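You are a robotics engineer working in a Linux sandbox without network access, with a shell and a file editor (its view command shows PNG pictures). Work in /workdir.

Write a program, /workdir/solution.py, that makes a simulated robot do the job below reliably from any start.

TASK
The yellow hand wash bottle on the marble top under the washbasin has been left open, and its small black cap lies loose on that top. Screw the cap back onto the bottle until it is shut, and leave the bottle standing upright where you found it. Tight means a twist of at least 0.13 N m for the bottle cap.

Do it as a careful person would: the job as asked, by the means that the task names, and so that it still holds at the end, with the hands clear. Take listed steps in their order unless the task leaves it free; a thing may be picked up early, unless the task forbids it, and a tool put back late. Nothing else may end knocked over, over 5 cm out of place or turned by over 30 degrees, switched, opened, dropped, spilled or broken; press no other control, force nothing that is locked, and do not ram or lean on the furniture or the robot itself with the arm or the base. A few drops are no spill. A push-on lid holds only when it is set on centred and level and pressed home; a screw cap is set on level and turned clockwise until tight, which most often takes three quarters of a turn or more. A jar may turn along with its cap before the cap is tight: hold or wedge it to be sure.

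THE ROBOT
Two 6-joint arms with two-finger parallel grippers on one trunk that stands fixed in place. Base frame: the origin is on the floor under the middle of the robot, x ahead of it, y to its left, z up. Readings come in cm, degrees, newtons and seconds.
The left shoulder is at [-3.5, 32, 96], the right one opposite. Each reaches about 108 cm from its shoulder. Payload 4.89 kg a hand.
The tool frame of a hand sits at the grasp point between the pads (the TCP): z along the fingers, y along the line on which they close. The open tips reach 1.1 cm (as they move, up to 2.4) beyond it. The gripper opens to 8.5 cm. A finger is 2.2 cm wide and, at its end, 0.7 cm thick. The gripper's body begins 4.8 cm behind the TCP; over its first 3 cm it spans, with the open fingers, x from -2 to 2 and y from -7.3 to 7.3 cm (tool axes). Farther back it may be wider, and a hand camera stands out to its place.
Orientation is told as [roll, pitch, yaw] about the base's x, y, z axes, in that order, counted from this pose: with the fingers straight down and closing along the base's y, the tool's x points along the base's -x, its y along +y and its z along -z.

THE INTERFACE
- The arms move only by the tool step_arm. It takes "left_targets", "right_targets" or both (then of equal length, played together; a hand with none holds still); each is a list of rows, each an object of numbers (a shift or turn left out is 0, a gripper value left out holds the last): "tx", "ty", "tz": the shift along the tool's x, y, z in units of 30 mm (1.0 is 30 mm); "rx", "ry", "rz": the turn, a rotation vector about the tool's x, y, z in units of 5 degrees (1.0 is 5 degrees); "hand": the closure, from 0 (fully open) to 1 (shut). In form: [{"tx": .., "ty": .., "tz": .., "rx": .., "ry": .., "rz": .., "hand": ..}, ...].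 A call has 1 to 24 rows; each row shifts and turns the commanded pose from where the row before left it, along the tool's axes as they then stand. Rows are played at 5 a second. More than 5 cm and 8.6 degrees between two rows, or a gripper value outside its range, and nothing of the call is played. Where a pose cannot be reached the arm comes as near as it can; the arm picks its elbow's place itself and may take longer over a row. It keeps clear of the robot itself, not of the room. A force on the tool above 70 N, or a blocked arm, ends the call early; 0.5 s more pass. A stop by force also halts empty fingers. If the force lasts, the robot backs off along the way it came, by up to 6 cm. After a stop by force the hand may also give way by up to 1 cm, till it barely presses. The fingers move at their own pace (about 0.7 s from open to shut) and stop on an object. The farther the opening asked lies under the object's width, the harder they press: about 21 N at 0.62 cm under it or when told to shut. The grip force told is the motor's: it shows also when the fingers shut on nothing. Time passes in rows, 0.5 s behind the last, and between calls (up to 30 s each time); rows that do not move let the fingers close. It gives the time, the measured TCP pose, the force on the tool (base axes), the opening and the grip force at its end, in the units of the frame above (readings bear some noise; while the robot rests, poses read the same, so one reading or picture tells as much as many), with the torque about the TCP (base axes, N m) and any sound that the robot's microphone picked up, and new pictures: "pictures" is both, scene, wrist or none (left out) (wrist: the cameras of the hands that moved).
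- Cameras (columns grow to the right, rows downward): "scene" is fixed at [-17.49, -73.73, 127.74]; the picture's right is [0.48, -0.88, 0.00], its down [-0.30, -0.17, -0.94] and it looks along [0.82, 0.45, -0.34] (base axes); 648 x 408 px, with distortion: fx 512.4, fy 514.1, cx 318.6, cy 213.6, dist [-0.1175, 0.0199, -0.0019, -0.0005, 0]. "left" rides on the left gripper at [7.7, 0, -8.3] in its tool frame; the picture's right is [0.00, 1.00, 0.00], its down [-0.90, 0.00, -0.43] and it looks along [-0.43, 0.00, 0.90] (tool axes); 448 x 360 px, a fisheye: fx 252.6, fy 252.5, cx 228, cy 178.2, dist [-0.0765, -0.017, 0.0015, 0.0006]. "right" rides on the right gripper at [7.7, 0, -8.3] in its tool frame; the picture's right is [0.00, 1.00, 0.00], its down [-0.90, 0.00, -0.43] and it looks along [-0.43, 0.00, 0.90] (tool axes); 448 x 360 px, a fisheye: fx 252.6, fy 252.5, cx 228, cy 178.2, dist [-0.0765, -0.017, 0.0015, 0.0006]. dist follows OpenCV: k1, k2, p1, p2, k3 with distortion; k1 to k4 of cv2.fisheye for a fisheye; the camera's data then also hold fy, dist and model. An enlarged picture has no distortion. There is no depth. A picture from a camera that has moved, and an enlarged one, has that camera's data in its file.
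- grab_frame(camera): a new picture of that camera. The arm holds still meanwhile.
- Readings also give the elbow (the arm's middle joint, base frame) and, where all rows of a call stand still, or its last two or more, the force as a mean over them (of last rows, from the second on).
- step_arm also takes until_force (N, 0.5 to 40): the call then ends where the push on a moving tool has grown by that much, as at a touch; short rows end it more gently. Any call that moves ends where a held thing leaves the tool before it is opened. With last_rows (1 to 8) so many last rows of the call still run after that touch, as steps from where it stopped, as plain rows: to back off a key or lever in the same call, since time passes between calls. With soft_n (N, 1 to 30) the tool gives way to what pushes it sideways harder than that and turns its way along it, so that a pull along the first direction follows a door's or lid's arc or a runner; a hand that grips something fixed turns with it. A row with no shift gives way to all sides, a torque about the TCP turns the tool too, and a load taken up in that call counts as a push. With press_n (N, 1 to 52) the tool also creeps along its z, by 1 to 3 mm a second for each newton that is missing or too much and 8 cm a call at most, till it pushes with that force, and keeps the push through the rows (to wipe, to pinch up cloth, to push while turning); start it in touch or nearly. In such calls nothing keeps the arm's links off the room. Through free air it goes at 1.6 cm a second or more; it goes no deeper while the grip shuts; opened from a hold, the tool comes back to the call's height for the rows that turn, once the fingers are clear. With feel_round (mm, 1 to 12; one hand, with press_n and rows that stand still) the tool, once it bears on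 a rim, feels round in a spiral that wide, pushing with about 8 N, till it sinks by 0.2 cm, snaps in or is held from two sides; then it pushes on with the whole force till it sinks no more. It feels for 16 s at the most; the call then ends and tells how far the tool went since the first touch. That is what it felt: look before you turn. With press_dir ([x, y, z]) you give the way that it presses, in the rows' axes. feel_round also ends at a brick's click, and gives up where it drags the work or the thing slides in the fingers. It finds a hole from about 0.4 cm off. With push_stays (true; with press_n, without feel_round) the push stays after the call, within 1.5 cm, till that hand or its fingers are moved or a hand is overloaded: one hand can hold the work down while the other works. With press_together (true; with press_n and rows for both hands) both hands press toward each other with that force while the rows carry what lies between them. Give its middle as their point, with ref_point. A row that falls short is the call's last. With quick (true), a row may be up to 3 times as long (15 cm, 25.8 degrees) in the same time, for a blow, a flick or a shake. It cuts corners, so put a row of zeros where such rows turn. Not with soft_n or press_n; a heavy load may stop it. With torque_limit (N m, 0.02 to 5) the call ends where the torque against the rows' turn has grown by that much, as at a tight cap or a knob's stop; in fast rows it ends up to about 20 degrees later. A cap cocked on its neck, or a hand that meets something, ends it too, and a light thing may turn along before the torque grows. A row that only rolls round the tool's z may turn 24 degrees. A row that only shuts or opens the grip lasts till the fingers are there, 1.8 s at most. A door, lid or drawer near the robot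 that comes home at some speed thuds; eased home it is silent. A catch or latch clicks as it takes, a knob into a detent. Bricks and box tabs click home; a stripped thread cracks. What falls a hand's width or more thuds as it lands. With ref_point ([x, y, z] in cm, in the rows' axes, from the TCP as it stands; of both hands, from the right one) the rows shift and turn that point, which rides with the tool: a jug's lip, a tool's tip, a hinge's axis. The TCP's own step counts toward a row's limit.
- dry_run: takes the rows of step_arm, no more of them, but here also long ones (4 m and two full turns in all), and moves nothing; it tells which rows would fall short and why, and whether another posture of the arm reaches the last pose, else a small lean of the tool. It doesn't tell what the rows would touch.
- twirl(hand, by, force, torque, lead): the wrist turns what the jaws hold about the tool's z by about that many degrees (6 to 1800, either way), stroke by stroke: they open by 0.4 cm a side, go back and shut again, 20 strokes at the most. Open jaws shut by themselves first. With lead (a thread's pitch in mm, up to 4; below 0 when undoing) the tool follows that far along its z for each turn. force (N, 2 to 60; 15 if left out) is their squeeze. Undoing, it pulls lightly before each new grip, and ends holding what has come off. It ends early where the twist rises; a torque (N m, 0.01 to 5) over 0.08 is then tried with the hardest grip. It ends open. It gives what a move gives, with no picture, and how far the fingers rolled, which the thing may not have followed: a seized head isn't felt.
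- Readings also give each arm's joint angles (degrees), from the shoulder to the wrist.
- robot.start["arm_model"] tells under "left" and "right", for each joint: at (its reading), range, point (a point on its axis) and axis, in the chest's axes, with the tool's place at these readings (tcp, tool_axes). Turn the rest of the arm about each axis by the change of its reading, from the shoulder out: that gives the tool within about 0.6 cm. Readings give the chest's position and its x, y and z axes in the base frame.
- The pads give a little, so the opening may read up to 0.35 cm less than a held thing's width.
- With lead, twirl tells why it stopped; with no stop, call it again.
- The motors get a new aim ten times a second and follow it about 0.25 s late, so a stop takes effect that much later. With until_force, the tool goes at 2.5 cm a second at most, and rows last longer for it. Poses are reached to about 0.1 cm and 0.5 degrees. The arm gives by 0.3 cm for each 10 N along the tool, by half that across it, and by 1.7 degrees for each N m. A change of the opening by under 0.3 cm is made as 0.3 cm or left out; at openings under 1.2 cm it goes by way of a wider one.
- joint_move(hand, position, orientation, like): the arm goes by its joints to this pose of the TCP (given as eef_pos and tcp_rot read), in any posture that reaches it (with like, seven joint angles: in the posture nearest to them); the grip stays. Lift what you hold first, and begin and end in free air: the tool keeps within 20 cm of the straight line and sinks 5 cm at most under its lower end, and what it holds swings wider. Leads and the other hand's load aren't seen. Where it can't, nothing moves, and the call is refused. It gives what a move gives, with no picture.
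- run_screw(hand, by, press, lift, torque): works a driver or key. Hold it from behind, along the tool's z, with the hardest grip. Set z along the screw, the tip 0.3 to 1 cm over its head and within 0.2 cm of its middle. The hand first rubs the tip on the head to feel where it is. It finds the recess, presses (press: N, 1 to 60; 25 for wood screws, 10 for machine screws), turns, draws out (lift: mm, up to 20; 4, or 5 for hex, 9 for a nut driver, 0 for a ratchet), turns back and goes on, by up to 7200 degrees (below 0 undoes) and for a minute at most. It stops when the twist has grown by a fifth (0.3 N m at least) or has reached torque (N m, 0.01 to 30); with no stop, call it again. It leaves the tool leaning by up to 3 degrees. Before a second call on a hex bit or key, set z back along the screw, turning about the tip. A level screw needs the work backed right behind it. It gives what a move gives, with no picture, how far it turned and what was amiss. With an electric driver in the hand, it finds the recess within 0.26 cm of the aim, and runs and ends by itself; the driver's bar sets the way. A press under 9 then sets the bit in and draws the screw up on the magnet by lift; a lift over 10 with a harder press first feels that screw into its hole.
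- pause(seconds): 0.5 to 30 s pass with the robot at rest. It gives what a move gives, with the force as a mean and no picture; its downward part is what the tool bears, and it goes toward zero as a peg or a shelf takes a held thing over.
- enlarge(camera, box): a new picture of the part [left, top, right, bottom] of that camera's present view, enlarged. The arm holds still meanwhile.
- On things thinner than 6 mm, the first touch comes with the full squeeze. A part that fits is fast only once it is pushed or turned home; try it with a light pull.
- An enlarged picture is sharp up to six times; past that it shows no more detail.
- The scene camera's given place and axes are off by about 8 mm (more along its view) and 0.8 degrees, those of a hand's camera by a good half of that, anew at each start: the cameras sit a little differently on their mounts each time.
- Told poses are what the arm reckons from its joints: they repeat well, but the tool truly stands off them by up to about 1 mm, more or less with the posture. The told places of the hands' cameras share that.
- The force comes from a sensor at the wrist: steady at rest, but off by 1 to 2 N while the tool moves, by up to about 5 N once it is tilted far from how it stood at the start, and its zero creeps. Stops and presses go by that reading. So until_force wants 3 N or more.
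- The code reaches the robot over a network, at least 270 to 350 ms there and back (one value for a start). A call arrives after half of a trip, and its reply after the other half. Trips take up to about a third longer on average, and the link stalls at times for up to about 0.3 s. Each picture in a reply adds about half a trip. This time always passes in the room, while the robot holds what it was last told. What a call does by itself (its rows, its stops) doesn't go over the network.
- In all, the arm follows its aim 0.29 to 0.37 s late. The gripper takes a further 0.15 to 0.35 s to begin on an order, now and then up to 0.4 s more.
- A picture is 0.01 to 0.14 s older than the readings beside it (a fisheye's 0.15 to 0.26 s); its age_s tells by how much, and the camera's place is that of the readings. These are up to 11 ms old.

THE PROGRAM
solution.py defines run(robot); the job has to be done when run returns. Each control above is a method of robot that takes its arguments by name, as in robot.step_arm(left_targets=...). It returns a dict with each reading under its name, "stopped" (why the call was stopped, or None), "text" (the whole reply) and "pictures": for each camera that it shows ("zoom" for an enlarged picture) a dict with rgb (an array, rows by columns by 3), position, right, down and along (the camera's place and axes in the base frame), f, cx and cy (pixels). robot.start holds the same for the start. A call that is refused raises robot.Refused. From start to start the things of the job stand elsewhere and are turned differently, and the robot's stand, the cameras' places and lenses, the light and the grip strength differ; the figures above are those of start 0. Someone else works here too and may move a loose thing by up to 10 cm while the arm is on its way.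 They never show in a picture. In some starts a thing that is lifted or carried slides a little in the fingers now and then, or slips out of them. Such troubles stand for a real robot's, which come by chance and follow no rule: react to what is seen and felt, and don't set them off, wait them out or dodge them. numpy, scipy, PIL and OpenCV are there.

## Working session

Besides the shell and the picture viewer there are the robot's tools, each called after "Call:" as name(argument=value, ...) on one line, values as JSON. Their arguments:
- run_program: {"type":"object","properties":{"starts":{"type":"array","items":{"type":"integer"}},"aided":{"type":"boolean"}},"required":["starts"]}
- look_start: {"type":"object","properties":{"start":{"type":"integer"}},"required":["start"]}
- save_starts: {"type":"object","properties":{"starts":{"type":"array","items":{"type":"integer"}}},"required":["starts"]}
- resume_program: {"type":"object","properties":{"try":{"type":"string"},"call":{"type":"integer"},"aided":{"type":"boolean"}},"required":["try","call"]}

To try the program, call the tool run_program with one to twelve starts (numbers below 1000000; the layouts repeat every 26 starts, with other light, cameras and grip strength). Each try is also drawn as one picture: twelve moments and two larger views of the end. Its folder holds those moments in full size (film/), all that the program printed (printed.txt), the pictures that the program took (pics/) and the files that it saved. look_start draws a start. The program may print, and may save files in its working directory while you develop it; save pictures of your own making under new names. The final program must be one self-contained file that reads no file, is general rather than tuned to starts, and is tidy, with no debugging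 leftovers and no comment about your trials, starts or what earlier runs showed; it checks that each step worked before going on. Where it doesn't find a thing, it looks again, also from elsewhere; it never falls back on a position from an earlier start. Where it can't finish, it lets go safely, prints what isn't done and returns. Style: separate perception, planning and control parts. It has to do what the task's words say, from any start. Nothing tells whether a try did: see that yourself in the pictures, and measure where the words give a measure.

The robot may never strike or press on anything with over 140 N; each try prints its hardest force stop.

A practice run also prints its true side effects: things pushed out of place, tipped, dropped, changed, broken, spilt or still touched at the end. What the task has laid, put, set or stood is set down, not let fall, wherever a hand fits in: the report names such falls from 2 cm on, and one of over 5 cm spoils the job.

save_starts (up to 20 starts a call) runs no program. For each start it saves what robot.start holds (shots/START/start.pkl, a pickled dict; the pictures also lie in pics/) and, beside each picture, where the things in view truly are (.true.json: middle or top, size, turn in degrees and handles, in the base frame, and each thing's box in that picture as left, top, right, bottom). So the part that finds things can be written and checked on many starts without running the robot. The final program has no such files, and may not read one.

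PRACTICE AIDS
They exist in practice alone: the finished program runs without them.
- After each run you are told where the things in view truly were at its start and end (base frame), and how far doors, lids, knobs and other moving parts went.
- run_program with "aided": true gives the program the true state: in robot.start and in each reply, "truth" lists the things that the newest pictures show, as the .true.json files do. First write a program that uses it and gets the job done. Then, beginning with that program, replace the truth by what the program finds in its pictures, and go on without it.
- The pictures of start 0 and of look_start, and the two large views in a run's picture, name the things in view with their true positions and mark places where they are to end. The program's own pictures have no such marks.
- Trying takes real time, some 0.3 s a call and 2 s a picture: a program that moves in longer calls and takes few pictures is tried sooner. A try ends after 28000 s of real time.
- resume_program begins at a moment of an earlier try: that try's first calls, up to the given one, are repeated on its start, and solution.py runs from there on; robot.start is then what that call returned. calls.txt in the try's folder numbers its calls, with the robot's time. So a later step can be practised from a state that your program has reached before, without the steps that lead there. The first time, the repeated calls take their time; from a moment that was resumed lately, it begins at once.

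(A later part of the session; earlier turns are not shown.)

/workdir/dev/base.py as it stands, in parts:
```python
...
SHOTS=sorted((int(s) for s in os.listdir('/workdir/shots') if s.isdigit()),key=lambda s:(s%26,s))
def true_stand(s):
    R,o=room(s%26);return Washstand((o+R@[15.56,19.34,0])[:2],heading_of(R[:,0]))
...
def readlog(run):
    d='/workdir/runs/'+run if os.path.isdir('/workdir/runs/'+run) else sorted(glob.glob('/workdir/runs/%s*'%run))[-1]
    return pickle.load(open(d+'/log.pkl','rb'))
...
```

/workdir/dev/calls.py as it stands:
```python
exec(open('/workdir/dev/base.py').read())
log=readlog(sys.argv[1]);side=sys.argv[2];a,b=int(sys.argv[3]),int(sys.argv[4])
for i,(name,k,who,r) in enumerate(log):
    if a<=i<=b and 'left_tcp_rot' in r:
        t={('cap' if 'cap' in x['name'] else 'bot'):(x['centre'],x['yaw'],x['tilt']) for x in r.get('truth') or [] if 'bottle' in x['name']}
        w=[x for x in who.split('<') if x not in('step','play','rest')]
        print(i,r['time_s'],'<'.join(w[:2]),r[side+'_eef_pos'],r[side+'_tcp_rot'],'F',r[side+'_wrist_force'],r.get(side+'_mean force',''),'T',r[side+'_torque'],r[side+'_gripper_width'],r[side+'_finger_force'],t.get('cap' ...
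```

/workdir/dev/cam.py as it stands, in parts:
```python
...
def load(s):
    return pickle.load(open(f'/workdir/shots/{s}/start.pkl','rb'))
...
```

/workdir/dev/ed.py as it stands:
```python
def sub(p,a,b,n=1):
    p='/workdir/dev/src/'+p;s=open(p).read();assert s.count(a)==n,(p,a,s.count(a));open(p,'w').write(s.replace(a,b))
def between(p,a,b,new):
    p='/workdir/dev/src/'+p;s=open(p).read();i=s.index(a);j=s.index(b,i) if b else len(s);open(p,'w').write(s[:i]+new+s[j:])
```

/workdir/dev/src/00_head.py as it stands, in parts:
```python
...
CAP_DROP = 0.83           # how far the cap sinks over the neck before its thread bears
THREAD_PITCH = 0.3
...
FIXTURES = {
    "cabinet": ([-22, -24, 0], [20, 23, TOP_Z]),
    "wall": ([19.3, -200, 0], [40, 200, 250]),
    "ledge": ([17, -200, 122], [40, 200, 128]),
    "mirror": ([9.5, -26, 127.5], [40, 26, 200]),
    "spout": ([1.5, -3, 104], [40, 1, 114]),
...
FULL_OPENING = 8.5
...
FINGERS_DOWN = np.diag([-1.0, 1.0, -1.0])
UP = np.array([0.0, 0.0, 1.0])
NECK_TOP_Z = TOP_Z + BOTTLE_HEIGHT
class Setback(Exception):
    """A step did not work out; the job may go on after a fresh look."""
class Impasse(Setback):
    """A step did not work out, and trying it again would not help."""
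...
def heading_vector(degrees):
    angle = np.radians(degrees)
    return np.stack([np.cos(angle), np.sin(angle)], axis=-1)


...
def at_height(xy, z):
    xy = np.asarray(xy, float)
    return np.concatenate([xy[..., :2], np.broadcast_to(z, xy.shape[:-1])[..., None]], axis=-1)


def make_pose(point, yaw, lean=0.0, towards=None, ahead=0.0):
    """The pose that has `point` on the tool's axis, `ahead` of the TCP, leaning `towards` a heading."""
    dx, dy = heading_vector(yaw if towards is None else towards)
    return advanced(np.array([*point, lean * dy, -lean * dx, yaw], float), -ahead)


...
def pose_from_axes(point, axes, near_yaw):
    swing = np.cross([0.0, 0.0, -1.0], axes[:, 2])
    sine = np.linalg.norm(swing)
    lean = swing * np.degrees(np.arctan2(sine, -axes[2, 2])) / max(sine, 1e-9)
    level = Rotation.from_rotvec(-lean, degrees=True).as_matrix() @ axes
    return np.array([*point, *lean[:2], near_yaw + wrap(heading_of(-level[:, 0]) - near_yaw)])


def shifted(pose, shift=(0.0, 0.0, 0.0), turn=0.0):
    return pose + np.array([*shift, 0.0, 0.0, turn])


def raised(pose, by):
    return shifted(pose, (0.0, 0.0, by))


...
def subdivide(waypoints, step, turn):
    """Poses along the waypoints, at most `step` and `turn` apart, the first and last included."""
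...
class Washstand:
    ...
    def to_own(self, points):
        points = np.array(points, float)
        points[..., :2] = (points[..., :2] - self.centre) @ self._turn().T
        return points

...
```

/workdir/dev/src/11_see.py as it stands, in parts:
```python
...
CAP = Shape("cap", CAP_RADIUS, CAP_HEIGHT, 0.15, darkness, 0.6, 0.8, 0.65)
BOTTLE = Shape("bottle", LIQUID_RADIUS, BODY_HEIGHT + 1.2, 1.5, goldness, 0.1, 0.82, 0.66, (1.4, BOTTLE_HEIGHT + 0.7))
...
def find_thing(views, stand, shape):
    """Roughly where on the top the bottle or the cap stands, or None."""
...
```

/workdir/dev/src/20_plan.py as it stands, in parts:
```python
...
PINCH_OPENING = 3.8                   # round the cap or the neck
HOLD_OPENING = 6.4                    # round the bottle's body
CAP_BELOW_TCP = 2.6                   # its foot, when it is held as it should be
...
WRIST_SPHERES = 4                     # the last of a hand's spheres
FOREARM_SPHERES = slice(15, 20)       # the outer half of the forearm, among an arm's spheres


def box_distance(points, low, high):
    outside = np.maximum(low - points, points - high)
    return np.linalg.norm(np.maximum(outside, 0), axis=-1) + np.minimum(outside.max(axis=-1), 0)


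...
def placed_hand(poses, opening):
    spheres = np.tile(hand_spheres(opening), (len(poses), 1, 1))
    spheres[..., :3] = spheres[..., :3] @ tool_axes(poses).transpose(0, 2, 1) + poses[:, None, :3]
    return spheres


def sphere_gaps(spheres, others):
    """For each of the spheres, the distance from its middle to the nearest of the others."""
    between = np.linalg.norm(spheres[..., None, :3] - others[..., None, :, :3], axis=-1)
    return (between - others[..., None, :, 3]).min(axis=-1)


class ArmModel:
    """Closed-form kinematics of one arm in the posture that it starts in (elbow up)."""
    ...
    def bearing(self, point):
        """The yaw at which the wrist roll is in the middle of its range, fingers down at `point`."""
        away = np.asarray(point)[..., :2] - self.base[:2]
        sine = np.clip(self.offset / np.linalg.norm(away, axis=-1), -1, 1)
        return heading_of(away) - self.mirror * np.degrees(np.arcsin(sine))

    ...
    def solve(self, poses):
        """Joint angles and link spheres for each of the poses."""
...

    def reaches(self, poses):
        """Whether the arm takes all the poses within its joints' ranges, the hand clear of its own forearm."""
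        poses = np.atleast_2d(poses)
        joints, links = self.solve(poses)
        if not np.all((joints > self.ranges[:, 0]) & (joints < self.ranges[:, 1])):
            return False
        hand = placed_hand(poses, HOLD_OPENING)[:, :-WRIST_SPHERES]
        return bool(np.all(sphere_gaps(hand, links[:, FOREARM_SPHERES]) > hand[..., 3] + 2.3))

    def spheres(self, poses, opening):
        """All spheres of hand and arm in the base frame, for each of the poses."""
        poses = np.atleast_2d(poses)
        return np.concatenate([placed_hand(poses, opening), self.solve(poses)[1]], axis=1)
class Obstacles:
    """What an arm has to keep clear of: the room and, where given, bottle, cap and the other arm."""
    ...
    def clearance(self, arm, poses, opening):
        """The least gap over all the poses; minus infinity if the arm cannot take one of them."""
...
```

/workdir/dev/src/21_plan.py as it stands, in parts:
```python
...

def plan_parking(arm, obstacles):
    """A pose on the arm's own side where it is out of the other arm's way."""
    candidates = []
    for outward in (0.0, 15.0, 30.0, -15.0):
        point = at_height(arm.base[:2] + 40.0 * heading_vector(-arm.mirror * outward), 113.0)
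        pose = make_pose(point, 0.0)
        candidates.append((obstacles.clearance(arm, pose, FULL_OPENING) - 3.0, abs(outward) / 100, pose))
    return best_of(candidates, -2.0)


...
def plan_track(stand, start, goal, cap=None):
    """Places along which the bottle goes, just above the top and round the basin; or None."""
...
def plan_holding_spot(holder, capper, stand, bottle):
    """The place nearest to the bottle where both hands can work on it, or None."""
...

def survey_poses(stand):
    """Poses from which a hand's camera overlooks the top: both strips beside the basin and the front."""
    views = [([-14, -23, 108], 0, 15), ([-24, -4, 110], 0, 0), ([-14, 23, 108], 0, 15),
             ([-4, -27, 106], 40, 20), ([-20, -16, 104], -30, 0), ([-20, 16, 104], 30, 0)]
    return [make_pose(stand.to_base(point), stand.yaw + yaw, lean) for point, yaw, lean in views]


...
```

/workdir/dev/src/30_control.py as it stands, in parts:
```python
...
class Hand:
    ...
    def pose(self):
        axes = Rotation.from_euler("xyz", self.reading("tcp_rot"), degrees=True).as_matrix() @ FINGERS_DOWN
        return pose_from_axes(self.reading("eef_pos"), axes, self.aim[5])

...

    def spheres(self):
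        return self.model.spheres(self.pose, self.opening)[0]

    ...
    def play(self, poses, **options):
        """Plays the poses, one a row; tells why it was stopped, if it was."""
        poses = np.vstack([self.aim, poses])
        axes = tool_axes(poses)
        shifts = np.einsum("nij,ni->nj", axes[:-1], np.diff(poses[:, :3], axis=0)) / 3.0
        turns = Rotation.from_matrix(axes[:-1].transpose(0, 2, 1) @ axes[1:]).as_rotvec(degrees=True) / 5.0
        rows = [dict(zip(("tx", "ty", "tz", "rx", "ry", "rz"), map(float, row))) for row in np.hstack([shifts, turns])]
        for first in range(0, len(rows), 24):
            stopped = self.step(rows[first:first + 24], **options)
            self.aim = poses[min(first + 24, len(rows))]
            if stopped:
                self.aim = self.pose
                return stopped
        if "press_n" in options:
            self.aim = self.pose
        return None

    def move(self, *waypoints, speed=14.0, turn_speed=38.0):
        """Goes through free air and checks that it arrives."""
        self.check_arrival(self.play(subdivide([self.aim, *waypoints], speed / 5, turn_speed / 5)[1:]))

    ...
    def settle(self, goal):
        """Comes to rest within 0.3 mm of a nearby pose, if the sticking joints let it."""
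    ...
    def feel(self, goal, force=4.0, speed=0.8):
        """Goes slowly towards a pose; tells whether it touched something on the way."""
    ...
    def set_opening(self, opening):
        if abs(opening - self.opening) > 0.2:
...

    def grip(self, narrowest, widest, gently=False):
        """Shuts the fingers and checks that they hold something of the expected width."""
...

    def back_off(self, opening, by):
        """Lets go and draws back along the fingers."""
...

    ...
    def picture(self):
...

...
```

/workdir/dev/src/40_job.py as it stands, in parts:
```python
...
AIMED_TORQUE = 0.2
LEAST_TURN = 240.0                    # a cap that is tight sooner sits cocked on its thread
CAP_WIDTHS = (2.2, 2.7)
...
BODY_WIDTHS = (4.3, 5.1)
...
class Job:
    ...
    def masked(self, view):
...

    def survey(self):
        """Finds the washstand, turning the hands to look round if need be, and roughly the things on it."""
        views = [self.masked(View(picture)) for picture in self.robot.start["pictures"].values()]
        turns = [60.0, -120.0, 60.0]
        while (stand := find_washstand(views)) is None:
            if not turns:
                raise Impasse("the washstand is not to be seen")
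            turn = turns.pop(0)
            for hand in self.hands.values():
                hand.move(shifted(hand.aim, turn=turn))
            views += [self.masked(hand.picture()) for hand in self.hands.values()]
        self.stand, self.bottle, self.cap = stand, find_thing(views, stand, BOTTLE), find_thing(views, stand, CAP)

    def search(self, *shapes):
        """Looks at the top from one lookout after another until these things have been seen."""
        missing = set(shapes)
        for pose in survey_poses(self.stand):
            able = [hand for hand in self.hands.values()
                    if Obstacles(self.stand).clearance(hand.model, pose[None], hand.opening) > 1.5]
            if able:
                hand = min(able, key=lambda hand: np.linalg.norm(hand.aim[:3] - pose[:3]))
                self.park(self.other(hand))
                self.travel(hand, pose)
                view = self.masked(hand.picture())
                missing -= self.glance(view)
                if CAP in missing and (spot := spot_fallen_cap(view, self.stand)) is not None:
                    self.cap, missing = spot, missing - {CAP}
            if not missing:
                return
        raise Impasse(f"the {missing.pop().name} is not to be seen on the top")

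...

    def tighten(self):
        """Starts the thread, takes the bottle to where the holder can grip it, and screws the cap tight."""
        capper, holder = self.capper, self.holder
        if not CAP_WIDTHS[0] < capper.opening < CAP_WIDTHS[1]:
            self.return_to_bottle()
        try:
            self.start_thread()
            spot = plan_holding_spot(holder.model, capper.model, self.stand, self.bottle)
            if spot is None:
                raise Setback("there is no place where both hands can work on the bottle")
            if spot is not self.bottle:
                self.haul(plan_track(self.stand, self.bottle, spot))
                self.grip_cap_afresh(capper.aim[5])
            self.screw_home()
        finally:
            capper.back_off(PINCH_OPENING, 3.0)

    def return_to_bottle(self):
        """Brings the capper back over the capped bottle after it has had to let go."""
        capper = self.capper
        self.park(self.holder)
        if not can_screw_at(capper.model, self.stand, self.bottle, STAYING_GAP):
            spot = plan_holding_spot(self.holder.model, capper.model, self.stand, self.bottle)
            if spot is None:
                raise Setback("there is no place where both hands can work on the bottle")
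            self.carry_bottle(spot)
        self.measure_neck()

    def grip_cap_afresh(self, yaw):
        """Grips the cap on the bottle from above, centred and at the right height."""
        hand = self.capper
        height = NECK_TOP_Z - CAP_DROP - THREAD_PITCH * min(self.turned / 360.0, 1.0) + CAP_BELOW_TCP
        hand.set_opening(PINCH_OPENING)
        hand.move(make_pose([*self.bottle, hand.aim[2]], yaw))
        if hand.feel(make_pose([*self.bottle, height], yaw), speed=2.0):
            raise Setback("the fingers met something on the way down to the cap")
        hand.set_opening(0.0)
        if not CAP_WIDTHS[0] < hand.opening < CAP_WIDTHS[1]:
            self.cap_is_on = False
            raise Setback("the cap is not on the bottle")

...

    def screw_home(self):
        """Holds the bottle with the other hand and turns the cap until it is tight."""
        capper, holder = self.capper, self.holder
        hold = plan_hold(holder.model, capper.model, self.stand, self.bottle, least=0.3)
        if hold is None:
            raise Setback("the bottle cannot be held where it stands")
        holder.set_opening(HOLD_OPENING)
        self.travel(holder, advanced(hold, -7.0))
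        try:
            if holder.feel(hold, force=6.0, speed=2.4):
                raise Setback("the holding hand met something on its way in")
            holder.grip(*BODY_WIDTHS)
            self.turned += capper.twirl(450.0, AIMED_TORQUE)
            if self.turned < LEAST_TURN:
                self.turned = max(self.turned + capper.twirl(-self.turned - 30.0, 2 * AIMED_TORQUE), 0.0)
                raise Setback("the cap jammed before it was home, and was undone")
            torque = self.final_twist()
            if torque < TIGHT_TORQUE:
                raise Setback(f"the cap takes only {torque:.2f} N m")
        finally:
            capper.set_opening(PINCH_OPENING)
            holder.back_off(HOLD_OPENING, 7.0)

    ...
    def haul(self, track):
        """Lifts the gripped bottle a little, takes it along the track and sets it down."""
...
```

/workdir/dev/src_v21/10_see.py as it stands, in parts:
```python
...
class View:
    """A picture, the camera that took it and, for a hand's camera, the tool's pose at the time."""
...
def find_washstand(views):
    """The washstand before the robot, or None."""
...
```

View /workdir/runs/025_start65/film.png

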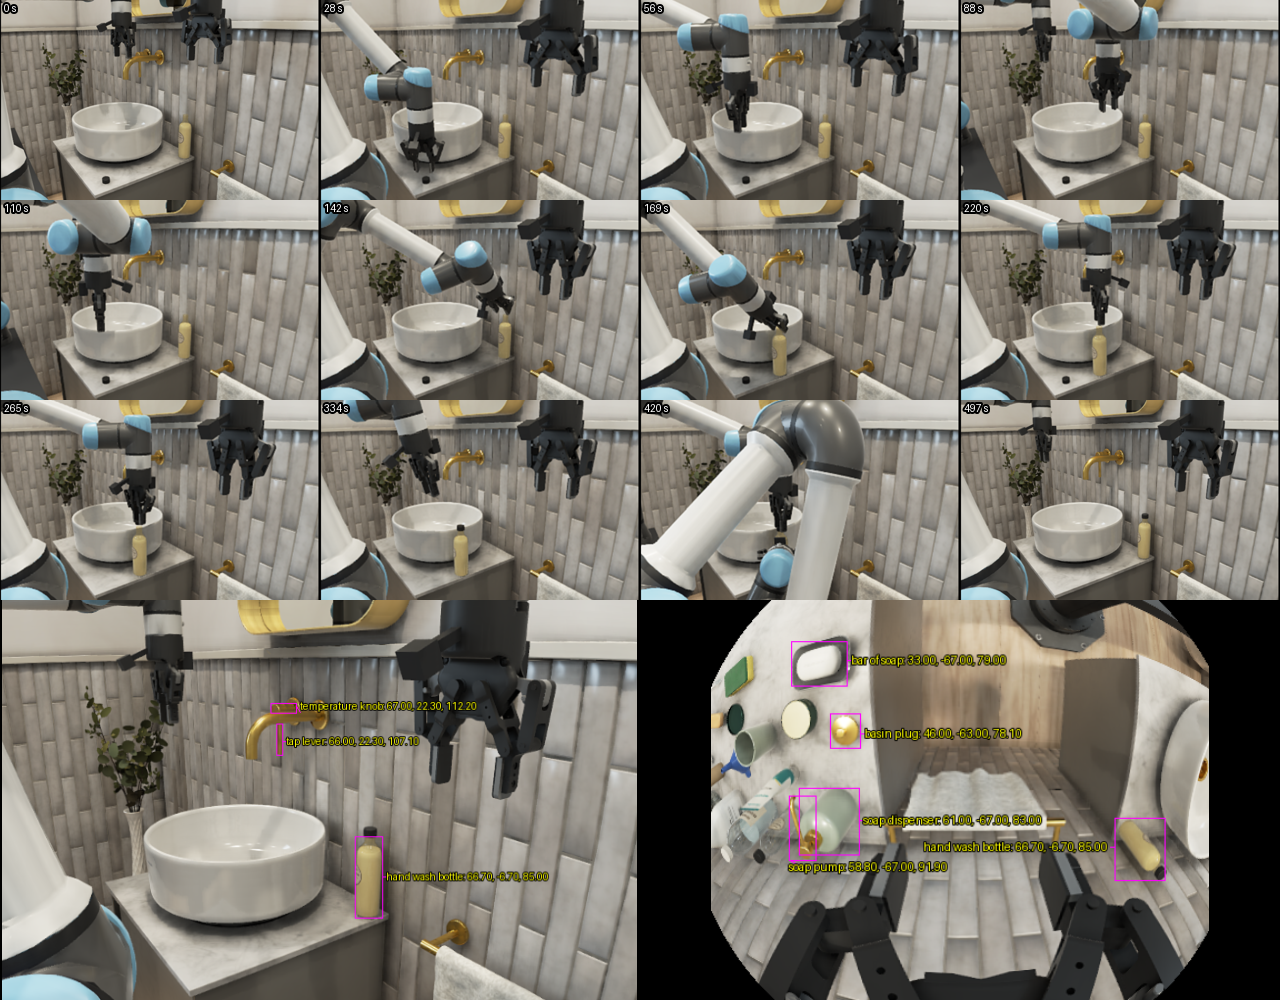

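```bash
cd /workdir; cat > dev/q.py <<'E'
exec(open('/workdir/dev/base.py').read())
np.set_printoptions(precision=1)
seen=set()
for s in SHOTS:
    d=load(s);st=true_stand(s);row=[]
    for side in ('left','right'):
        A=ArmModel(d,side);p=np.array([*d[side+'_eef_pos'],0,0,0.])
        sp=A.spheres(p,8.5)[0];own=st.to_own(sp[:,:3])
        g={k:(box_distance(own,*b)-sp[:,3]).min() for k,b in FIXTURES.items()};k=min(g,key=g.get)
        row+=[p[:3],st.to_own(p[:3]),k,round(g[k],1),A.reaches(p),'|']
    key=str(row)
    if key not in seen: print(s,s%26,st.centre,round(st.yaw),*row)
    seen.add(key)
E
python dev/q.py; python dev/calls.py 021_start13 left 0 4 | cut -c1-200
```

```text
0 0 [ 67.1 -39.7] -45 [ 38.1  -7.2 108.8] [-43.5   2.6 108.8] cabinet 35.7 True | [ 39.  -53.1 110.8] [-10.4 -29.3 110.8] mirror 15.4 True |
26 0 [ 67.1 -39.7] -45 [ 55.6  -7.4 108.4] [-31.   14.7 108.4] plant 23.2 True | [ 42.6 -52.1 116.7] [ -8.6 -26.1 116.7] mirror 12.7 True |
52 0 [ 67.1 -39.7] -45 [ 46.9  -6.9 110.1] [-37.4   9.  110.1] plant 31.8 True | [ 44.5 -51.1 109.1] [ -7.9 -24.1 109.1] mirror 12.6 True |
78 0 [ 67.1 -39.7] -45 [ 55.7  -6.2 108.4] [-31.8  15.7 108.4] plant 23.2 True | [ 53.5 -58.1 117. ] [  3.4 -22.6 117. ] mirror 1.2 True |
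1 1 [75.6 24.3] 0 [ 49.3  26.6 115. ] [-26.2   2.3 115. ] spout 24.4 True | [ 53.7 -15.8 116. ] [-21.8 -40.2 116. ] side cabinet 21.5 True |
27 1 [75.6 24.3] 0 [ 56.1  30.1 111.8] [-19.5   5.8 111.8] spout 17.3 True | [ 53.8 -15.6 111.8] [-21.7 -40.  111.8] side cabinet 21.5 True |
53 1 [75.6 24.3] 0 [ 59.5  36.8 114.8] [-16.   12.4 114.8] plant 14.1 True | [ 57.2 -23.6 117. ] [-18.4 -47.9 117. ] side cabinet 20.0 True |
79 1 [75.6 24.3] 0 [ 60.4  37.1 113.9] [-15.2  12.8 113.9] plant 13.4 True | [ 53.8 -15.6 114.3] [-21.7 -40.  114.3] side cabinet 21.5 True |
2 2 [85.6 19.3] 0 [ 64.5  23.8 108.3] [-21.    4.5 108.3] spout 17.6 True | [ 52.7 -19.2 109.2] [-32.9 -38.5 109.2] side cabinet 26.5 True |
28 2 [85.6 19.3] 0 [ 53.6  16.4 116.3] [-31.9  -2.9 116.3] spout 30.2 True | [ 59.5 -20.4 110.1] [-26.  -39.7 110.1] side cabinet 25.7 True |
54 2 [85.6 19.3] 0 [ 59.5  19.7 108.8] [-26.1   0.4 108.8] spout 22.5 True | [ 63.5 -30.2 109.6] [-22.1 -49.5 109.6] side cabinet 16.2 True |
80 2 [85.6 19.3] 0 [ 61.1  32.5 110.2] [-24.5  13.2 110.2] plant 19.0 True | [ 54.  -29.2 116. ] [-31.6 -48.5 116. ] side cabinet 20.5 True |
3 3 [80.6 14.3] 0 [ 58.5  23.4 116.4] [-22.1   9.1 116.4] plant 19.4 True | [ 57.2 -34.9 112.2] [-23.4 -49.3 112.2] side cabinet 17.7 True |
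29 3 [80.6 14.3] 0 [ 54.5  13.6 107.6] [-26.1  -0.8 107.6] spout 22.3 True | [ 55.1 -31.4 108.2] [-25.5 -45.8 108.2] side cabinet 19.3 True |
55 3 [80.6 14.3] 0 [ 53.8  15.7 107.4] [-26.8   1.4 107.4] spout 22.9 True | [ 48.9 -27.5 116.8] [-31.7 -41.8 116.8] side cabinet 26.5 True |
81 3 [80.6 14.3] 0 [ 59.2  25.8 114.7] [-21.4  11.4 114.7] plant 17.9 True | [ 61.5 -32.1 109.1] [-19.1 -46.5 109.1] side cabinet 19.0 True |
4 4 [70.6 19.3] 0 [ 52.6  19.2 116.8] [-17.9  -0.1 116.8] spout 18.2 True | [ 48.8 -27.5 116.5] [-21.7 -46.8 116.5] side cabinet 20.1 True |
30 4 [70.6 19.3] 0 [ 56.3  29.4 108.5] [-14.3  10.1 108.5] plant 13.1 True | [ 61.7 -23.5 111.4] [ -8.9 -42.8 111.4] side cabinet 19.9 True |
56 4 [70.6 19.3] 0 [ 49.9  25.5 113.4] [-20.6   6.1 113.4] spout 19.1 True | [ 49.3 -26.6 115.8] [-21.2 -46.  115.8] side cabinet 20.3 True |
82 4 [70.6 19.3] 0 [ 65.5  27.9 109.7] [ -5.    8.6 109.7] spout 4.7 True | [ 61.6 -27.5 114.6] [ -9.  -46.9 114.6] side cabinet 19.6 True |
5 5 [75.6 29.3] 0 [ 60.   42.4 110.1] [-15.6  13.1 110.1] plant 13.3 True | [ 54.4 -13.5 114.7] [-21.2 -42.8 114.7] side cabinet 19.0 True |
31 5 [75.6 29.3] 0 [ 57.9  34.3 107.3] [-17.7   5.  107.3] spout 14.2 True | [ 65.5 -19.1 106.7] [-10.1 -48.4 106.7] side cabinet 15.7 True |
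57 5 [75.6 29.3] 0 [ 52.7  30.6 116.4] [-22.9   1.2 116.4] spout 22.1 True | [ 54.  -15.1 107.5] [-21.6 -44.4 107.5] side cabinet 18.8 True |
83 5 [75.6 29.3] 0 [ 55.7  32.  114.5] [-19.9   2.6 114.5] spout 18.6 True | [ 52.9 -18.6 115.7] [-22.7 -48.  115.7] side cabinet 18.5 True |
6 6 [ 63.6 -43.2] -45 [ 47.   -6.5 112.5] [-37.7  14.2 112.5] plant 29.0 True | [ 40.9 -52.4 116. ] [ -9.6 -22.5 116. ] mirror 13.3 True |
32 6 [ 63.6 -43.2] -45 [ 47.3  -4.1 116.8] [-39.2  16.1 116.8] plant 29.4 True | [ 42.8 -57.5 110.4] [ -4.6 -24.8 110.4] mirror 9.3 True |
58 6 [ 63.6 -43.2] -45 [ 47.3  -3.7 115.8] [-39.5  16.4 115.8] plant 29.5 True | [ 39.9 -45.9 110.6] [-14.8 -18.6 110.6] spout 18.1 True |
84 6 [ 63.6 -43.2] -45 [ 47.1  -5.  117.3] [-38.6  15.4 117.3] plant 29.2 True | [ 34.8 -44.  112.1] [-19.8 -20.9 112.1] spout 23.4 True |
7 7 [ 70.7 -43.2] -45 [ 47.3  -3.  116.6] [-45.   12.  116.6] plant 36.4 True | [ 31.8 -46.1 115.8] [-25.4 -29.6 115.8] cabinet 26.6 True |
33 7 [ 70.7 -43.2] -45 [ 38.1  -7.5 114.5] [-48.3   2.2 114.5] cabinet 43.1 True | [ 44.  -55.5 117. ] [-10.2 -27.6 117. ] mirror 14.7 True |
59 7 [ 70.7 -43.2] -45 [ 47.   -6.4 115.9] [-42.8   9.3 115.9] plant 35.9 True | [ 46.8 -52.4 108.9] [-10.4 -23.3 108.9] mirror 15.1 True |
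85 7 [ 70.7 -43.2] -45 [ 47.3  -4.1 116.3] [-44.2  11.1 116.3] plant 36.1 True | [ 41.6 -61.5 112.4] [ -7.6 -33.5 112.4] mirror 13.6 True |
8 8 [80.6 19.3] 0 [ 67.1  28.2 107.3] [-13.5   8.8 107.3] spout 11.7 True | [ 52.5 -19.5 117.4] [-28.1 -38.9 117.4] side cabinet 28.2 True |
34 8 [80.6 19.3] 0 [ 50.2  24.9 113. ] [-30.3   5.6 113. ] spout 27.8 True | [ 50.1 -25.2 110.6] [-30.5 -44.5 110.6] side cabinet 21.3 True |
60 8 [80.6 19.3] 0 [ 57.9  28.3 117.3] [-22.7   8.9 117.3] plant 20.7 True | [ 58.9 -28.8 115.9] [-21.7 -48.2 115.9] side cabinet 20.7 True |
86 8 [80.6 19.3] 0 [ 61.   22.3 108.9] [-19.5   2.9 108.9] spout 16.1 True | [ 58.2 -29.7 107.4] [-22.4 -49.1 107.4] side cabinet 16.0 True |
9 9 [70.6 19.3] 0 [ 64.6  25.2 110.7] [ -6.    5.8 110.7] spout 5.6 True | [ 64.5 -25.6 107.5] [ -6.1 -45.  107.5] ledge 17.9 True |
35 9 [70.6 19.3] 0 [ 60.1  31.6 115.2] [-10.5  12.3 115.2] plant 10.0 True | [ 53.2 -17.5 114.4] [-17.3 -36.8 114.4] side cabinet 21.3 True |
61 9 [70.6 19.3] 0 [ 57.2  24.4 111.9] [-13.4   5.  111.9] spout 12.0 True | [ 52.8 -18.9 110.8] [-17.8 -38.2 110.8] side cabinet 21.2 True |
87 9 [70.6 19.3] 0 [ 62.4  22.  107. ] [ -8.1   2.6 107. ] spout 4.7 True | [ 59.2 -19.5 112. ] [-11.4 -38.8 112. ] mirror 19.6 True |
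10 10 [75.6 19.3] 0 [ 58.8  21.6 110.4] [-16.7   2.2 110.4] spout 13.9 True | [ 52.6 -19.3 115.3] [-22.9 -38.6 115.3] side cabinet 24.5 True |
36 10 [75.6 19.3] 0 [ 56.2  23.4 114.5] [-19.3   4.1 114.5] spout 18.2 True | [ 52.5 -19.9 116.5] [-23.1 -39.2 116.5] side cabinet 24.4 True |
62 10 [75.6 19.3] 0 [ 51.   23.2 112.5] [-24.6   3.9 112.5] spout 22.0 True | [ 50.4 -24.5 114.9] [-25.2 -43.9 114.9] side cabinet 23.7 True |
88 10 [75.6 19.3] 0 [ 51.3  22.5 113. ] [-24.3   3.2 113. ] spout 21.9 True | [ 56.7 -18.8 111.8] [-18.9 -38.2 111.8] side cabinet 24.1 True |
11 11 [75.6 24.3] 0 [ 52.2  30.8 116.1] [-23.4   6.4 116.1] spout 22.7 True | [ 62.6 -27.2 107.6] [-12.9 -51.5 107.6] side cabinet 13.7 True |
37 11 [75.6 24.3] 0 [ 50.6  24.1 111.9] [-24.9  -0.2 111.9] spout 22.1 True | [ 52.5 -19.5 107.3] [-23.1 -43.9 107.3] side cabinet 20.8 True |
63 11 [75.6 24.3] 0 [ 57.6  37.7 110.4] [-18.   13.4 110.4] plant 14.3 True | [ 46.3 -10.2 116.2] [-29.3 -34.6 116.2] side cabinet 23.0 True |
89 11 [75.6 24.3] 0 [ 62.3  39.  113.9] [-13.3  14.7 113.9] plant 10.9 True | [ 52.5 -19.4 114.2] [-23.  -43.7 114.2] side cabinet 21.2 True |
12 12 [70.6 44.3] 0 [ 56.5  51.1 112.7] [-14.    6.8 112.7] spout 13.4 True | [ 47.4   1.6 111.9] [-23.2 -42.7 111.9] side cabinet 13.8 True |
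38 12 [70.6 44.3] 0 [ 58.1  47.9 115.8] [-12.5   3.5 115.8] spout 12.9 True | [ 55.6  -7.1 108.3] [-15.  -51.4 108.3] side cabinet 11.1 True |
64 12 [70.6 44.3] 0 [ 49.6  38.4 112.4] [-21.   -5.9 112.4] spout 18.7 True | [ 47.   -6.1 113.4] [-23.5 -50.4 113.4] side cabinet 13.7 True |
13 13 [50.6 14.3] 0 [ 53.1  17.8 114.8] [  2.6   3.5 114.8] spout -0.3 True | [ 62.1 -33.6 110.4] [ 11.5 -47.9 110.4] ledge -0.0 True |
39 13 [50.6 14.3] 0 [ 52.   21.  110.8] [  1.4   6.6 110.8] spout -0.0 True | [ 51.  -23.2 107.2] [  0.4 -37.5 107.2] mirror 9.9 True |
65 13 [50.6 14.3] 0 [ 53.9  15.4 114. ] [  3.3   1.1 114. ] spout 0.2 True | [ 53.9 -26.3 116.3] [  3.3 -40.6 116.3] ledge 8.2 True |
0 0.0 start [53.15, 17.81, 114.78] [0.0, 0.0, 0.0] F [0.0, 0.0, 0.0]  T [0.0, 0.0, 0.0] 8.52 0.1 None ([66.9, -6.7, 85.0], -101.0, 0) 
1 8.6 move<travel [53.16, 17.8, 114.78] [0.0, 0.0, 0.0] F [-0.2, -0.1, 0.0]  T [0.01, -0.04, 0.0] 8.52 0.1 None ([66.9, -6.7, 85.0], -101.0, 0) 
2 10.4 set_opening<look_at [53.15, 17.81, 114.78] [0.0, 0.0, 0.0] F [-0.5, -0.2, 0.4] [-0.24, 0.03, 0.24] T [0.03, -0.08, 0.0] 3.84 0.0 None ([66.9, -6.7, 85.0], -101.0, 0) 
3 14.5 move<travel [51.56, -4.56, 100.07] [0.1, 0.1, 93.0] F [-0.3, 0.0, 0.1]  T [0.0, -0.04, 0.02] 3.84 0.1 ([35.0, -5.0, 77.3], 0.0, 0) ([66.9, -6.7, 85.0], -101.0, 0) 
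4 15.8 picture<look_at [51.58, -4.55, 100.09] [0.1, 0.2, 92.9] F [-0.2, 0.0, 0.4] [-0.25, 0.1, 0.33] T [0.0, -0.03, 0.02] 3.84 0.1 ([35.0, -5.0, 77.3], 0.0, 0) ([66.9, -6.7, 85.0], -101.0, 0) 
```

```bash
cd /workdir; grep -h "robot's body" runs/*/printed.txt | cut -c1-200 | head; cat > dev/q.py <<'E'
exec(open('/workdir/dev/base.py').read())
np.set_printoptions(precision=1)
def show(log,i,side):
    r=log[i][3];A=ArmModel(log[0][3],side)
    ax=Rotation.from_euler('xyz',r[side+'_tcp_rot'],degrees=True).as_matrix()@FINGERS_DOWN
    p=pose_from_axes(r[side+'_eef_pos'],ax,0.);j,l=A.solve(p[None]);h=placed_hand(p[None],6.4)[0];l=l[0]
    print(i,log[i][2][10:40],p,r[side+'_joint angles'],'wrist',l[-1,:3],'bend',l[-3,:3],'w-upper',(sphere_gaps(np.vstack([l[20:],h]),l[:8])-np.vstack([l[20:],h])[:,3]).min().round(1))
log=readlog('025_start65')
for i in (142,166,167,178): show(log,i,'right')
print(log[142][3]['text'][-700:])
for run in ('021_start13','021_start12','020_start5','021_start11'):
    log=readlog(run)
    for i,x in enumerate(log):
        if 'travel<screw_home' in x[2] or 'feel<screw_home' in x[2]: show(log,i,'right')
print(log[0][3]['arm_model']['right'])
E
python dev/q.py; ls dev; grep -l dry_run dev/*.py dev/*/*.py
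```

```text
      SAID 142 right hand out of reach, approached as far as the arm can: row 17 (row 17: the arm would meet the robot's body; short by 2.1 cm and 5.0 degrees)
      SAID 178 right hand out of reach, approached as far as the arm can: row 6 (row 6: the arm would meet the robot's body; short by 0.4 cm and 0.0 degrees)
142 move<travel<screw_home<_once<t [ 43.1 -16.9  90.8  54.2 -29.2  54.2] [-15.8, 12.8, 0.0, 159.0, 193.5, 30.8, -57.6] wrist [ 33.  -35.7 102.3] bend [ 24.  -33.2  98.6] w-upper 2.5
166 move<travel<screw_home<_once<t [ 42.9 -13.8  88.   57.1 -39.1  55.2] [-9.4, 46.6, 0.0, 156.6, 251.1, 32.0, -36.9] wrist [ 30.1 -32.4  96.6] bend [ 23.5 -31.3  89.2] w-upper 2.7
167 feel<screw_home<_once<tighten< [ 46.4  -8.2  85.4  58.4 -39.3  56.1] [3.0, 50.7, 0.0, 143.4, 253.4, 41.2, -24.0] wrist [ 33.7 -27.1  93.5] bend [ 28.6 -27.4  84.9] w-upper 7.6
178 move<back_off<screw_home<_once [ 42.9 -13.2  87.7  58.3 -39.3  56. ] [-8.7, 48.9, 0.0, 155.3, 254.3, 31.7, -35.5] wrist [ 30.1 -32.1  95.8] bend [ 23.8 -31.2  88.2] w-upper 2.8
90.0, -90.5]
left_elbow: [18.51, 31.32, 135.19]
right_eef_pos: [43.07, -16.95, 90.83]
right_tcp_rot: [13.6, -60.7, 46.2]
right_wrist_force: [0.1, 1.5, -1.0]
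right_torque: [0.02, -0.2, -0.14]
right_gripper_width: 6.44
right_finger_force: 0.1
right_joint angles: [-15.8, 12.8, 0.0, 159.0, 193.5, 30.8, -57.6]
right_elbow: [15.22, -43.89, 137.4]
right hand out of reach, approached as far as the arm can: row 17 (row 17: the arm would meet the robot's body; short by 2.1 cm and 5.0 degrees)
right joints allow a turn about the tool's z of: [230.0, -110.0]
chest position: [0.0, 0.0, 96.0]
chest axes: [[1.0, 0.0001, 0.0001], [-0.0001, 1.0, 0.0], [-0.0001, 0.0, 1.0]]
stops so far: 1, the hardest at 70 N
96 move<travel<screw_home<tighten [ 43.4 -13.6  87.8  64.2 -27.4  67.1] [-12.1, 37.2, 0.0, 155.0, 219.5, 22.9, -60.9] wrist [ 34.5 -34.4  96.1] bend [ 25.8 -32.6  91.5] w-upper 5.1
97 feel<screw_home<tighten<close_ [ 46.   -7.4  85.3  64.3 -27.3  67.1] [0.5, 47.1, 0.0, 142.6, 237.3, 30.7, -38.4] wrist [ 37.1 -28.3  93.6] bend [ 30.4 -28.4  86.2] w-upper 11.0
82 move<travel<screw_home<tighten [ 51.5  16.7  91.5  43.  -31.2  48. ] [37.5, 35.7, 0.0, 109.7, 197.4, 76.9, -4.1] wrist [ 40.1   1.  106.1] bend [35.2 -2.7 98.2] w-upper 24.1
83 move<travel<screw_home<tighten [ 61.8  17.8  88.8  50.2 -36.5  54.2] [31.8, 49.0, 0.0, 96.8, 206.0, 70.5, -11.0] wrist [ 49.2   0.5 100.2] bend [44.9 -2.1 91.5] w-upper 22.7
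84 feel<screw_home<tighten<close_ [ 65.4  22.9  85.5  50.3 -36.4  54.2] [33.9, 57.7, 0.0, 83.5, 201.9, 72.3, -9.9] wrist [52.8  5.6 96.9] bend [48.8  2.8 88.2] w-upper 23.4
99 move<travel<screw_home<tighten [ 65.    1.3  90.3  53.3 -29.6  55.1] [12.8, 40.1, 0.0, 110.4, 200.8, 49.4, -22.5] wrist [ 54.7 -17.2 102.1] bend [ 48.5 -18.6  94.4] w-upper 23.9
100 move<travel<screw_home<tighten [ 75.2   1.8  87.7  61.1 -33.7  60.9] [10.0, 55.3, 0.0, 91.4, 206.3, 43.1, -22.9] wrist [ 64.3 -18.1  96.1] bend [ 59.3 -19.   87.4] w-upper 23.3
101 feel<screw_home<tighten<close_ [ 78.5   7.6  85.3  61.1 -33.9  60.7] [14.5, 62.8, 0.0, 78.7, 203.4, 47.1, -19.7] wrist [ 67.4 -12.3  93.6] bend [ 62.9 -13.5  84.8] w-upper 23.7
104 move<travel<screw_home<tighten [ 60.   -1.6  89.3  60.1 -24.5  64.3] [8.2, 39.6, 0.0, 119.0, 205.8, 38.6, -32.3] wrist [ 51.7 -21.9  99.6] bend [ 45.  -22.8  92.2] w-upper 22.4
105 move<travel<screw_home<tighten [ 65.2  -1.5  87.8  64.9 -26.2  67.8] [6.6, 48.1, 0.0, 109.5, 210.4, 34.4, -31.9] wrist [ 56.7 -22.6  96.1] bend [ 50.7 -23.3  88.1] w-upper 22.8
106 feel<screw_home<tighten<close_ [ 67.7   4.7  85.5  65.  -26.3  67.8] [12.6, 54.9, 0.0, 98.9, 211.2, 39.3, -26.1] wrist [ 59.2 -16.4  93.7] bend [ 53.9 -17.6  85.3] w-upper 22.6
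{'at': [1.42, 11.19, 0.0, 87.42, 98.49, 90.0, 1.47], 'range': [[-170.0, 170.0], [-95.0, 112.0], [0.0, 0.0], [2.0, 164.0], [-66.0, 273.0], [-170.0, 170.0], [-175.0, 175.0]], 'point': [[6.0, -42.0, 0.0], [5.66, -28.2, 0.0], [5.66, -28.2, 0.0], [14.23, -41.1, 41.69], [52.97, -40.14, 35.83], [52.66, -27.44, 35.83], [62.64, -27.19, 25.81]], 'axis': [[0.0, 0.0, 1.0], [-0.0247, 0.9997, 0.0], [0.0, 0.0, 0.0], [-0.0247, 0.9997, 0.0], [0.0247, -0.9997, 0.0], [-0.9997, -0.0247, 0.002], [-0.002, 0.0, -1.0]], 'slides': [False, False, False, False, False, False, False], 'tcp': [62.61, -27.2, 11.6], 'tool_axes': [[-1.0, 0.0009, 0.002], [0.0009, 1.0, 0.0], [-0.002, 0.0, -1.0]]}
a.png
b.png
ba.py
base.py
build.sh
c.png
cal4.pkl
calls.py
cam.py
capshots.pkl
checks.pkl
collect.py
d.png
dbg.py
e1.py
e2.py
e3.py
e4.py
e5.py
e6.py
e7.py
e8.py
e9.py
ed.py
fine_data.py
fitroom.py
gl_data.py
lib0.py
logger.py
looks.pkl
lookshots.pkl
mont.py
o.txt
pics.py
prof.py
q.py
q2.py
roomdef.py
seat_data.py
sheet.py
sheet2.py
src
src_v21
tcap.py
tfine.py
tglance.py
tmove.py
toss.py
tossdata.py
tplan.py
tstand.py
undo.py
unwrap.py
v1.py
wire.py
wire2.py
```

```bash
cd /workdir; cat > dev/q2.py <<'E'
exec(open('/workdir/dev/ed.py').read())
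sub('20_plan.py','''FOREARM_SPHERES = slice(15, 20)       # the outer half of the forearm, among an arm's spheres
''','''UPPER_ARM, FOREARM_END, WRIST_LINKS = slice(0, 8), slice(15, 20), slice(20, None)     # among an arm's spheres
''')
between('20_plan.py','    def reaches','    def spheres','''    def reaches(self, poses):
        """Whether the arm takes all the poses within its joints' ranges and clear of itself."""
        poses = np.atleast_2d(poses)
        joints, links = self.solve(poses)
        if not np.all((joints > self.ranges[:, 0]) & (joints < self.ranges[:, 1])):
            return False
        hand = placed_hand(poses, HOLD_OPENING)
        fingers, wrist = hand[:, :-WRIST_SPHERES], np.concatenate([hand, links[:, WRIST_LINKS]], axis=1)
        return bool(np.all(sphere_gaps(fingers, links[:, FOREARM_END]) > fingers[..., 3] + 2.3)
                    and np.all(sphere_gaps(wrist, links[:, UPPER_ARM]) > wrist[..., 3] + 3.6))

''')
sub('21_plan.py','def plan_parking','''def plan_way_out(arm, stand, start):
    """The nearest pose straight out from the wall at which the open hand is well clear of the fixtures."""
    poses = [shifted(start, at_height(-back * heading_vector(stand.yaw), 0.0)) for back in np.arange(0.0, 21.0, 2.0)]
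    return max(poses, key=lambda pose: min(Obstacles(stand).clearance(arm, pose[None], FULL_OPENING), 4.0))


def plan_parking''')
between('40_job.py','    def survey','    def search','''    def survey(self):
        """Finds the washstand and roughly the things on it, and brings the hands out into free air."""
        views = [self.masked(View(picture)) for picture in self.robot.start["pictures"].values()]
        turns = [0.0, 60.0, -120.0, 60.0]
        while (stand := find_washstand(views)) is None:
            if not turns:
                raise Impasse("the washstand is not to be seen")
            turn = turns.pop(0)
            for hand in self.hands.values():
                hand.feel(shifted(hand.aim, (min(40.0 - hand.aim[0], 0.0), 0.0, 0.0)), speed=2.4)
                hand.move(shifted(hand.aim, turn=turn))
            views += [self.masked(hand.picture()) for hand in self.hands.values()]
        self.stand, self.bottle, self.cap = stand, find_thing(views, stand, BOTTLE), find_thing(views, stand, CAP)
        for hand in self.hands.values():
            hand.move(plan_way_out(hand.model, stand, hand.aim), speed=6.0)

''')
between('40_job.py','    def tighten','    def return_to_bottle','''    def tighten(self):
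        """Takes the bottle to where the holder can grip it, if it cannot here, and screws the cap tight."""
        capper, holder = self.capper, self.holder
        if not CAP_WIDTHS[0] < capper.opening < CAP_WIDTHS[1]:
            self.return_to_bottle()
        try:
            spot = plan_holding_spot(holder.model, capper.model, self.stand, self.bottle)
            if spot is None:
                raise Setback("there is no place where both hands can work on the bottle")
            self.grip_cap_afresh()
            if spot is not self.bottle:
                self.start_thread()
                self.haul(plan_track(self.stand, self.bottle, spot))
                self.grip_cap_afresh()
            self.screw_home()
        finally:
            capper.back_off(PINCH_OPENING, 3.0)

''')
between('40_job.py','    def grip_cap_afresh','    def screw_home','''    def grip_cap_afresh(self):
        """Grips the cap on the bottle from above, centred, at the right height and with room to turn it."""
        hand = self.capper
        yaw = hand.model.bearing(self.bottle) + FIRST_TURN / 2
        height = NECK_TOP_Z - CAP_DROP - THREAD_PITCH * min(self.turned / 360.0, 1.0) + CAP_BELOW_TCP
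        hand.set_opening(PINCH_OPENING)
        hand.move(make_pose([*self.bottle, hand.aim[2]], yaw))
        if hand.feel(make_pose([*self.bottle, height], yaw), speed=2.0):
            raise Setback("the fingers met something on the way down to the cap")
        hand.settle(hand.aim)
        hand.set_opening(0.0)
        if not CAP_WIDTHS[0] < hand.opening < CAP_WIDTHS[1]:
            self.cap_is_on = False
            raise Setback("the cap is not on the bottle")

    def start_thread(self):
        """Gives the cap its first turn, if it has not had it, pressing it onto the thread."""
        hand = self.capper
        turn = FIRST_TURN - self.turned
        if turn > 0:
            end = shifted(hand.aim, -UP * THREAD_PITCH * turn / 360.0, -turn)
            if hand.play(subdivide([hand.aim, end], 1.0, 8.0)[1:], press_n=9.0):
                raise Setback("the cap jammed as it was turned")
            self.turned += turn
            hand.move(raised(hand.aim, 0.2), speed=1.0)

''')
sub('40_job.py','''            holder.grip(*BODY_WIDTHS)
''','''            holder.grip(*BODY_WIDTHS)
            self.start_thread()
''')
sub('40_job.py','LEAST_TURN = 240.0 ','FIRST_TURN = 180.0                    # from here on the thread carries the bottle\nLEAST_TURN = 240.0 ')
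sub('30_control.py','''        """Plays the poses, one a row; tells why it was stopped, if it was."""
''','''        """Plays the poses, one a row; tells why it was stopped, if it was."""
''')
E
python dev/q2.py; python dev/tplan.py | cut -c1-170; python - <<'E'
exec(open('/workdir/dev/base.py').read())
print(subdivide([np.zeros(6),np.zeros(6)],1,1))
E
```

```text
0 right [ 12.6 -19.5] [  3.8 -20.9] [-10.5 -20.9] hold yaw -8 lean 70 cap [-22.2  22.8  67.8] back (20, 48) [[0.92], [0.88, 1.0]] t 1.5
1 left [  0.7 -19.8] [  0.7 -19.8] [  0.7 -19.8] hold yaw 94 lean 62 cap [-67.6 -22.6  22.4] back None [[0.88], [0.88, 1.0]] t 1.4
2 left [  1.3 -20.5] [ -5.2 -20.9] [ -5.2 -20.9] hold yaw 54 lean 70 cap [-68.2 -23.2  21.8] back (20, -81) [[0.88], [0.88, 1.0]] t 1.6
3 left [  2.7 -20.4] [ -3.8 -20.9] [ -3.8 -20.9] hold yaw 67 lean 70 cap [-73.3 -28.3  16.7] back (20, -65) [[0.88], [0.88, 1.0]] t 1.8
4 left [ -0.4 -20.7] [ -0.4 -20.7] [ -0.4 -20.7] hold yaw 77 lean 62 cap [-66.1 -21.1  23.9] back None [[0.88], [0.88, 1.0]] t 1.4
5 left [  5.7 -19. ] [  3.8 -20.9] [  3.8 -20.9] hold yaw 61 lean 70 cap [-48.3  -3.3  41.7] back (20, -55) [[0.88], [0.83, 1.0]] t 1.6
6 right [ -5.9 -19.3] [ -5.9 -19.3] [-12.  -20.1] hold yaw -16 lean 70 cap [-30.7  14.3  59.3] back (0, 71) [[0.88], [0.88, 1.0]] t 0.9
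7 right [ 15.6 -21.4] [  4.5 -20.9] [ -9.8 -20.9] hold yaw -3 lean 70 cap [-25.1  19.9  64.9] back (20, 15) [[0.88], [0.88, 1.0]] t 1.1
8 left [ -1.5 -20.6] [ -1.5 -20.6] [ -1.5 -20.6] hold yaw 75 lean 62 cap [-69.8 -24.8  20.2] back None [[0.88], [0.88, 1.0]] t 1.5
9 left [  8.1 -20.8] [ -0.8 -20.9] [ -0.8 -20.9] hold yaw 72 lean 62 cap [-66.1 -21.1  23.9] back (20, 66) [[0.92], [0.88, 1.0]] t 2.4
10 left [  9.4 -18.2] [  1.5 -20.9] [  1.5 -20.9] hold yaw 75 lean 62 cap [-71.6 -26.6  18.4] back (28, -42) [[0.92], [0.88, 1.0]] t 2.0
11 left [ -7.6 -18.7] [ -7.6 -18.7] [ -7.6 -18.7] hold yaw 68 lean 70 cap [-45.1 -37.6 -37.6] back None [[0.88], [0.88, 1.0]] t 1.1
12 left [  0.2 -19.9] [  0.2 -19.9] [ -4.5 -20.9] hold yaw 54 lean 62 cap [-49.2  -4.2  40.8] back (0, 85) [[0.88], [0.88, 1.0]] t 2.8
13 left [ 16.3 -21. ] [ -3.8 -20.9] [ -3.8 -20.9] hold yaw 67 lean 70 cap [-74.3 -51.8  -6.8] back (44, 22) [[0.88], [0.88, 1.0]] t 2.8
[[0. 0. 0. 0. 0. 0.]
 [0. 0. 0. 0. 0. 0.]]
```

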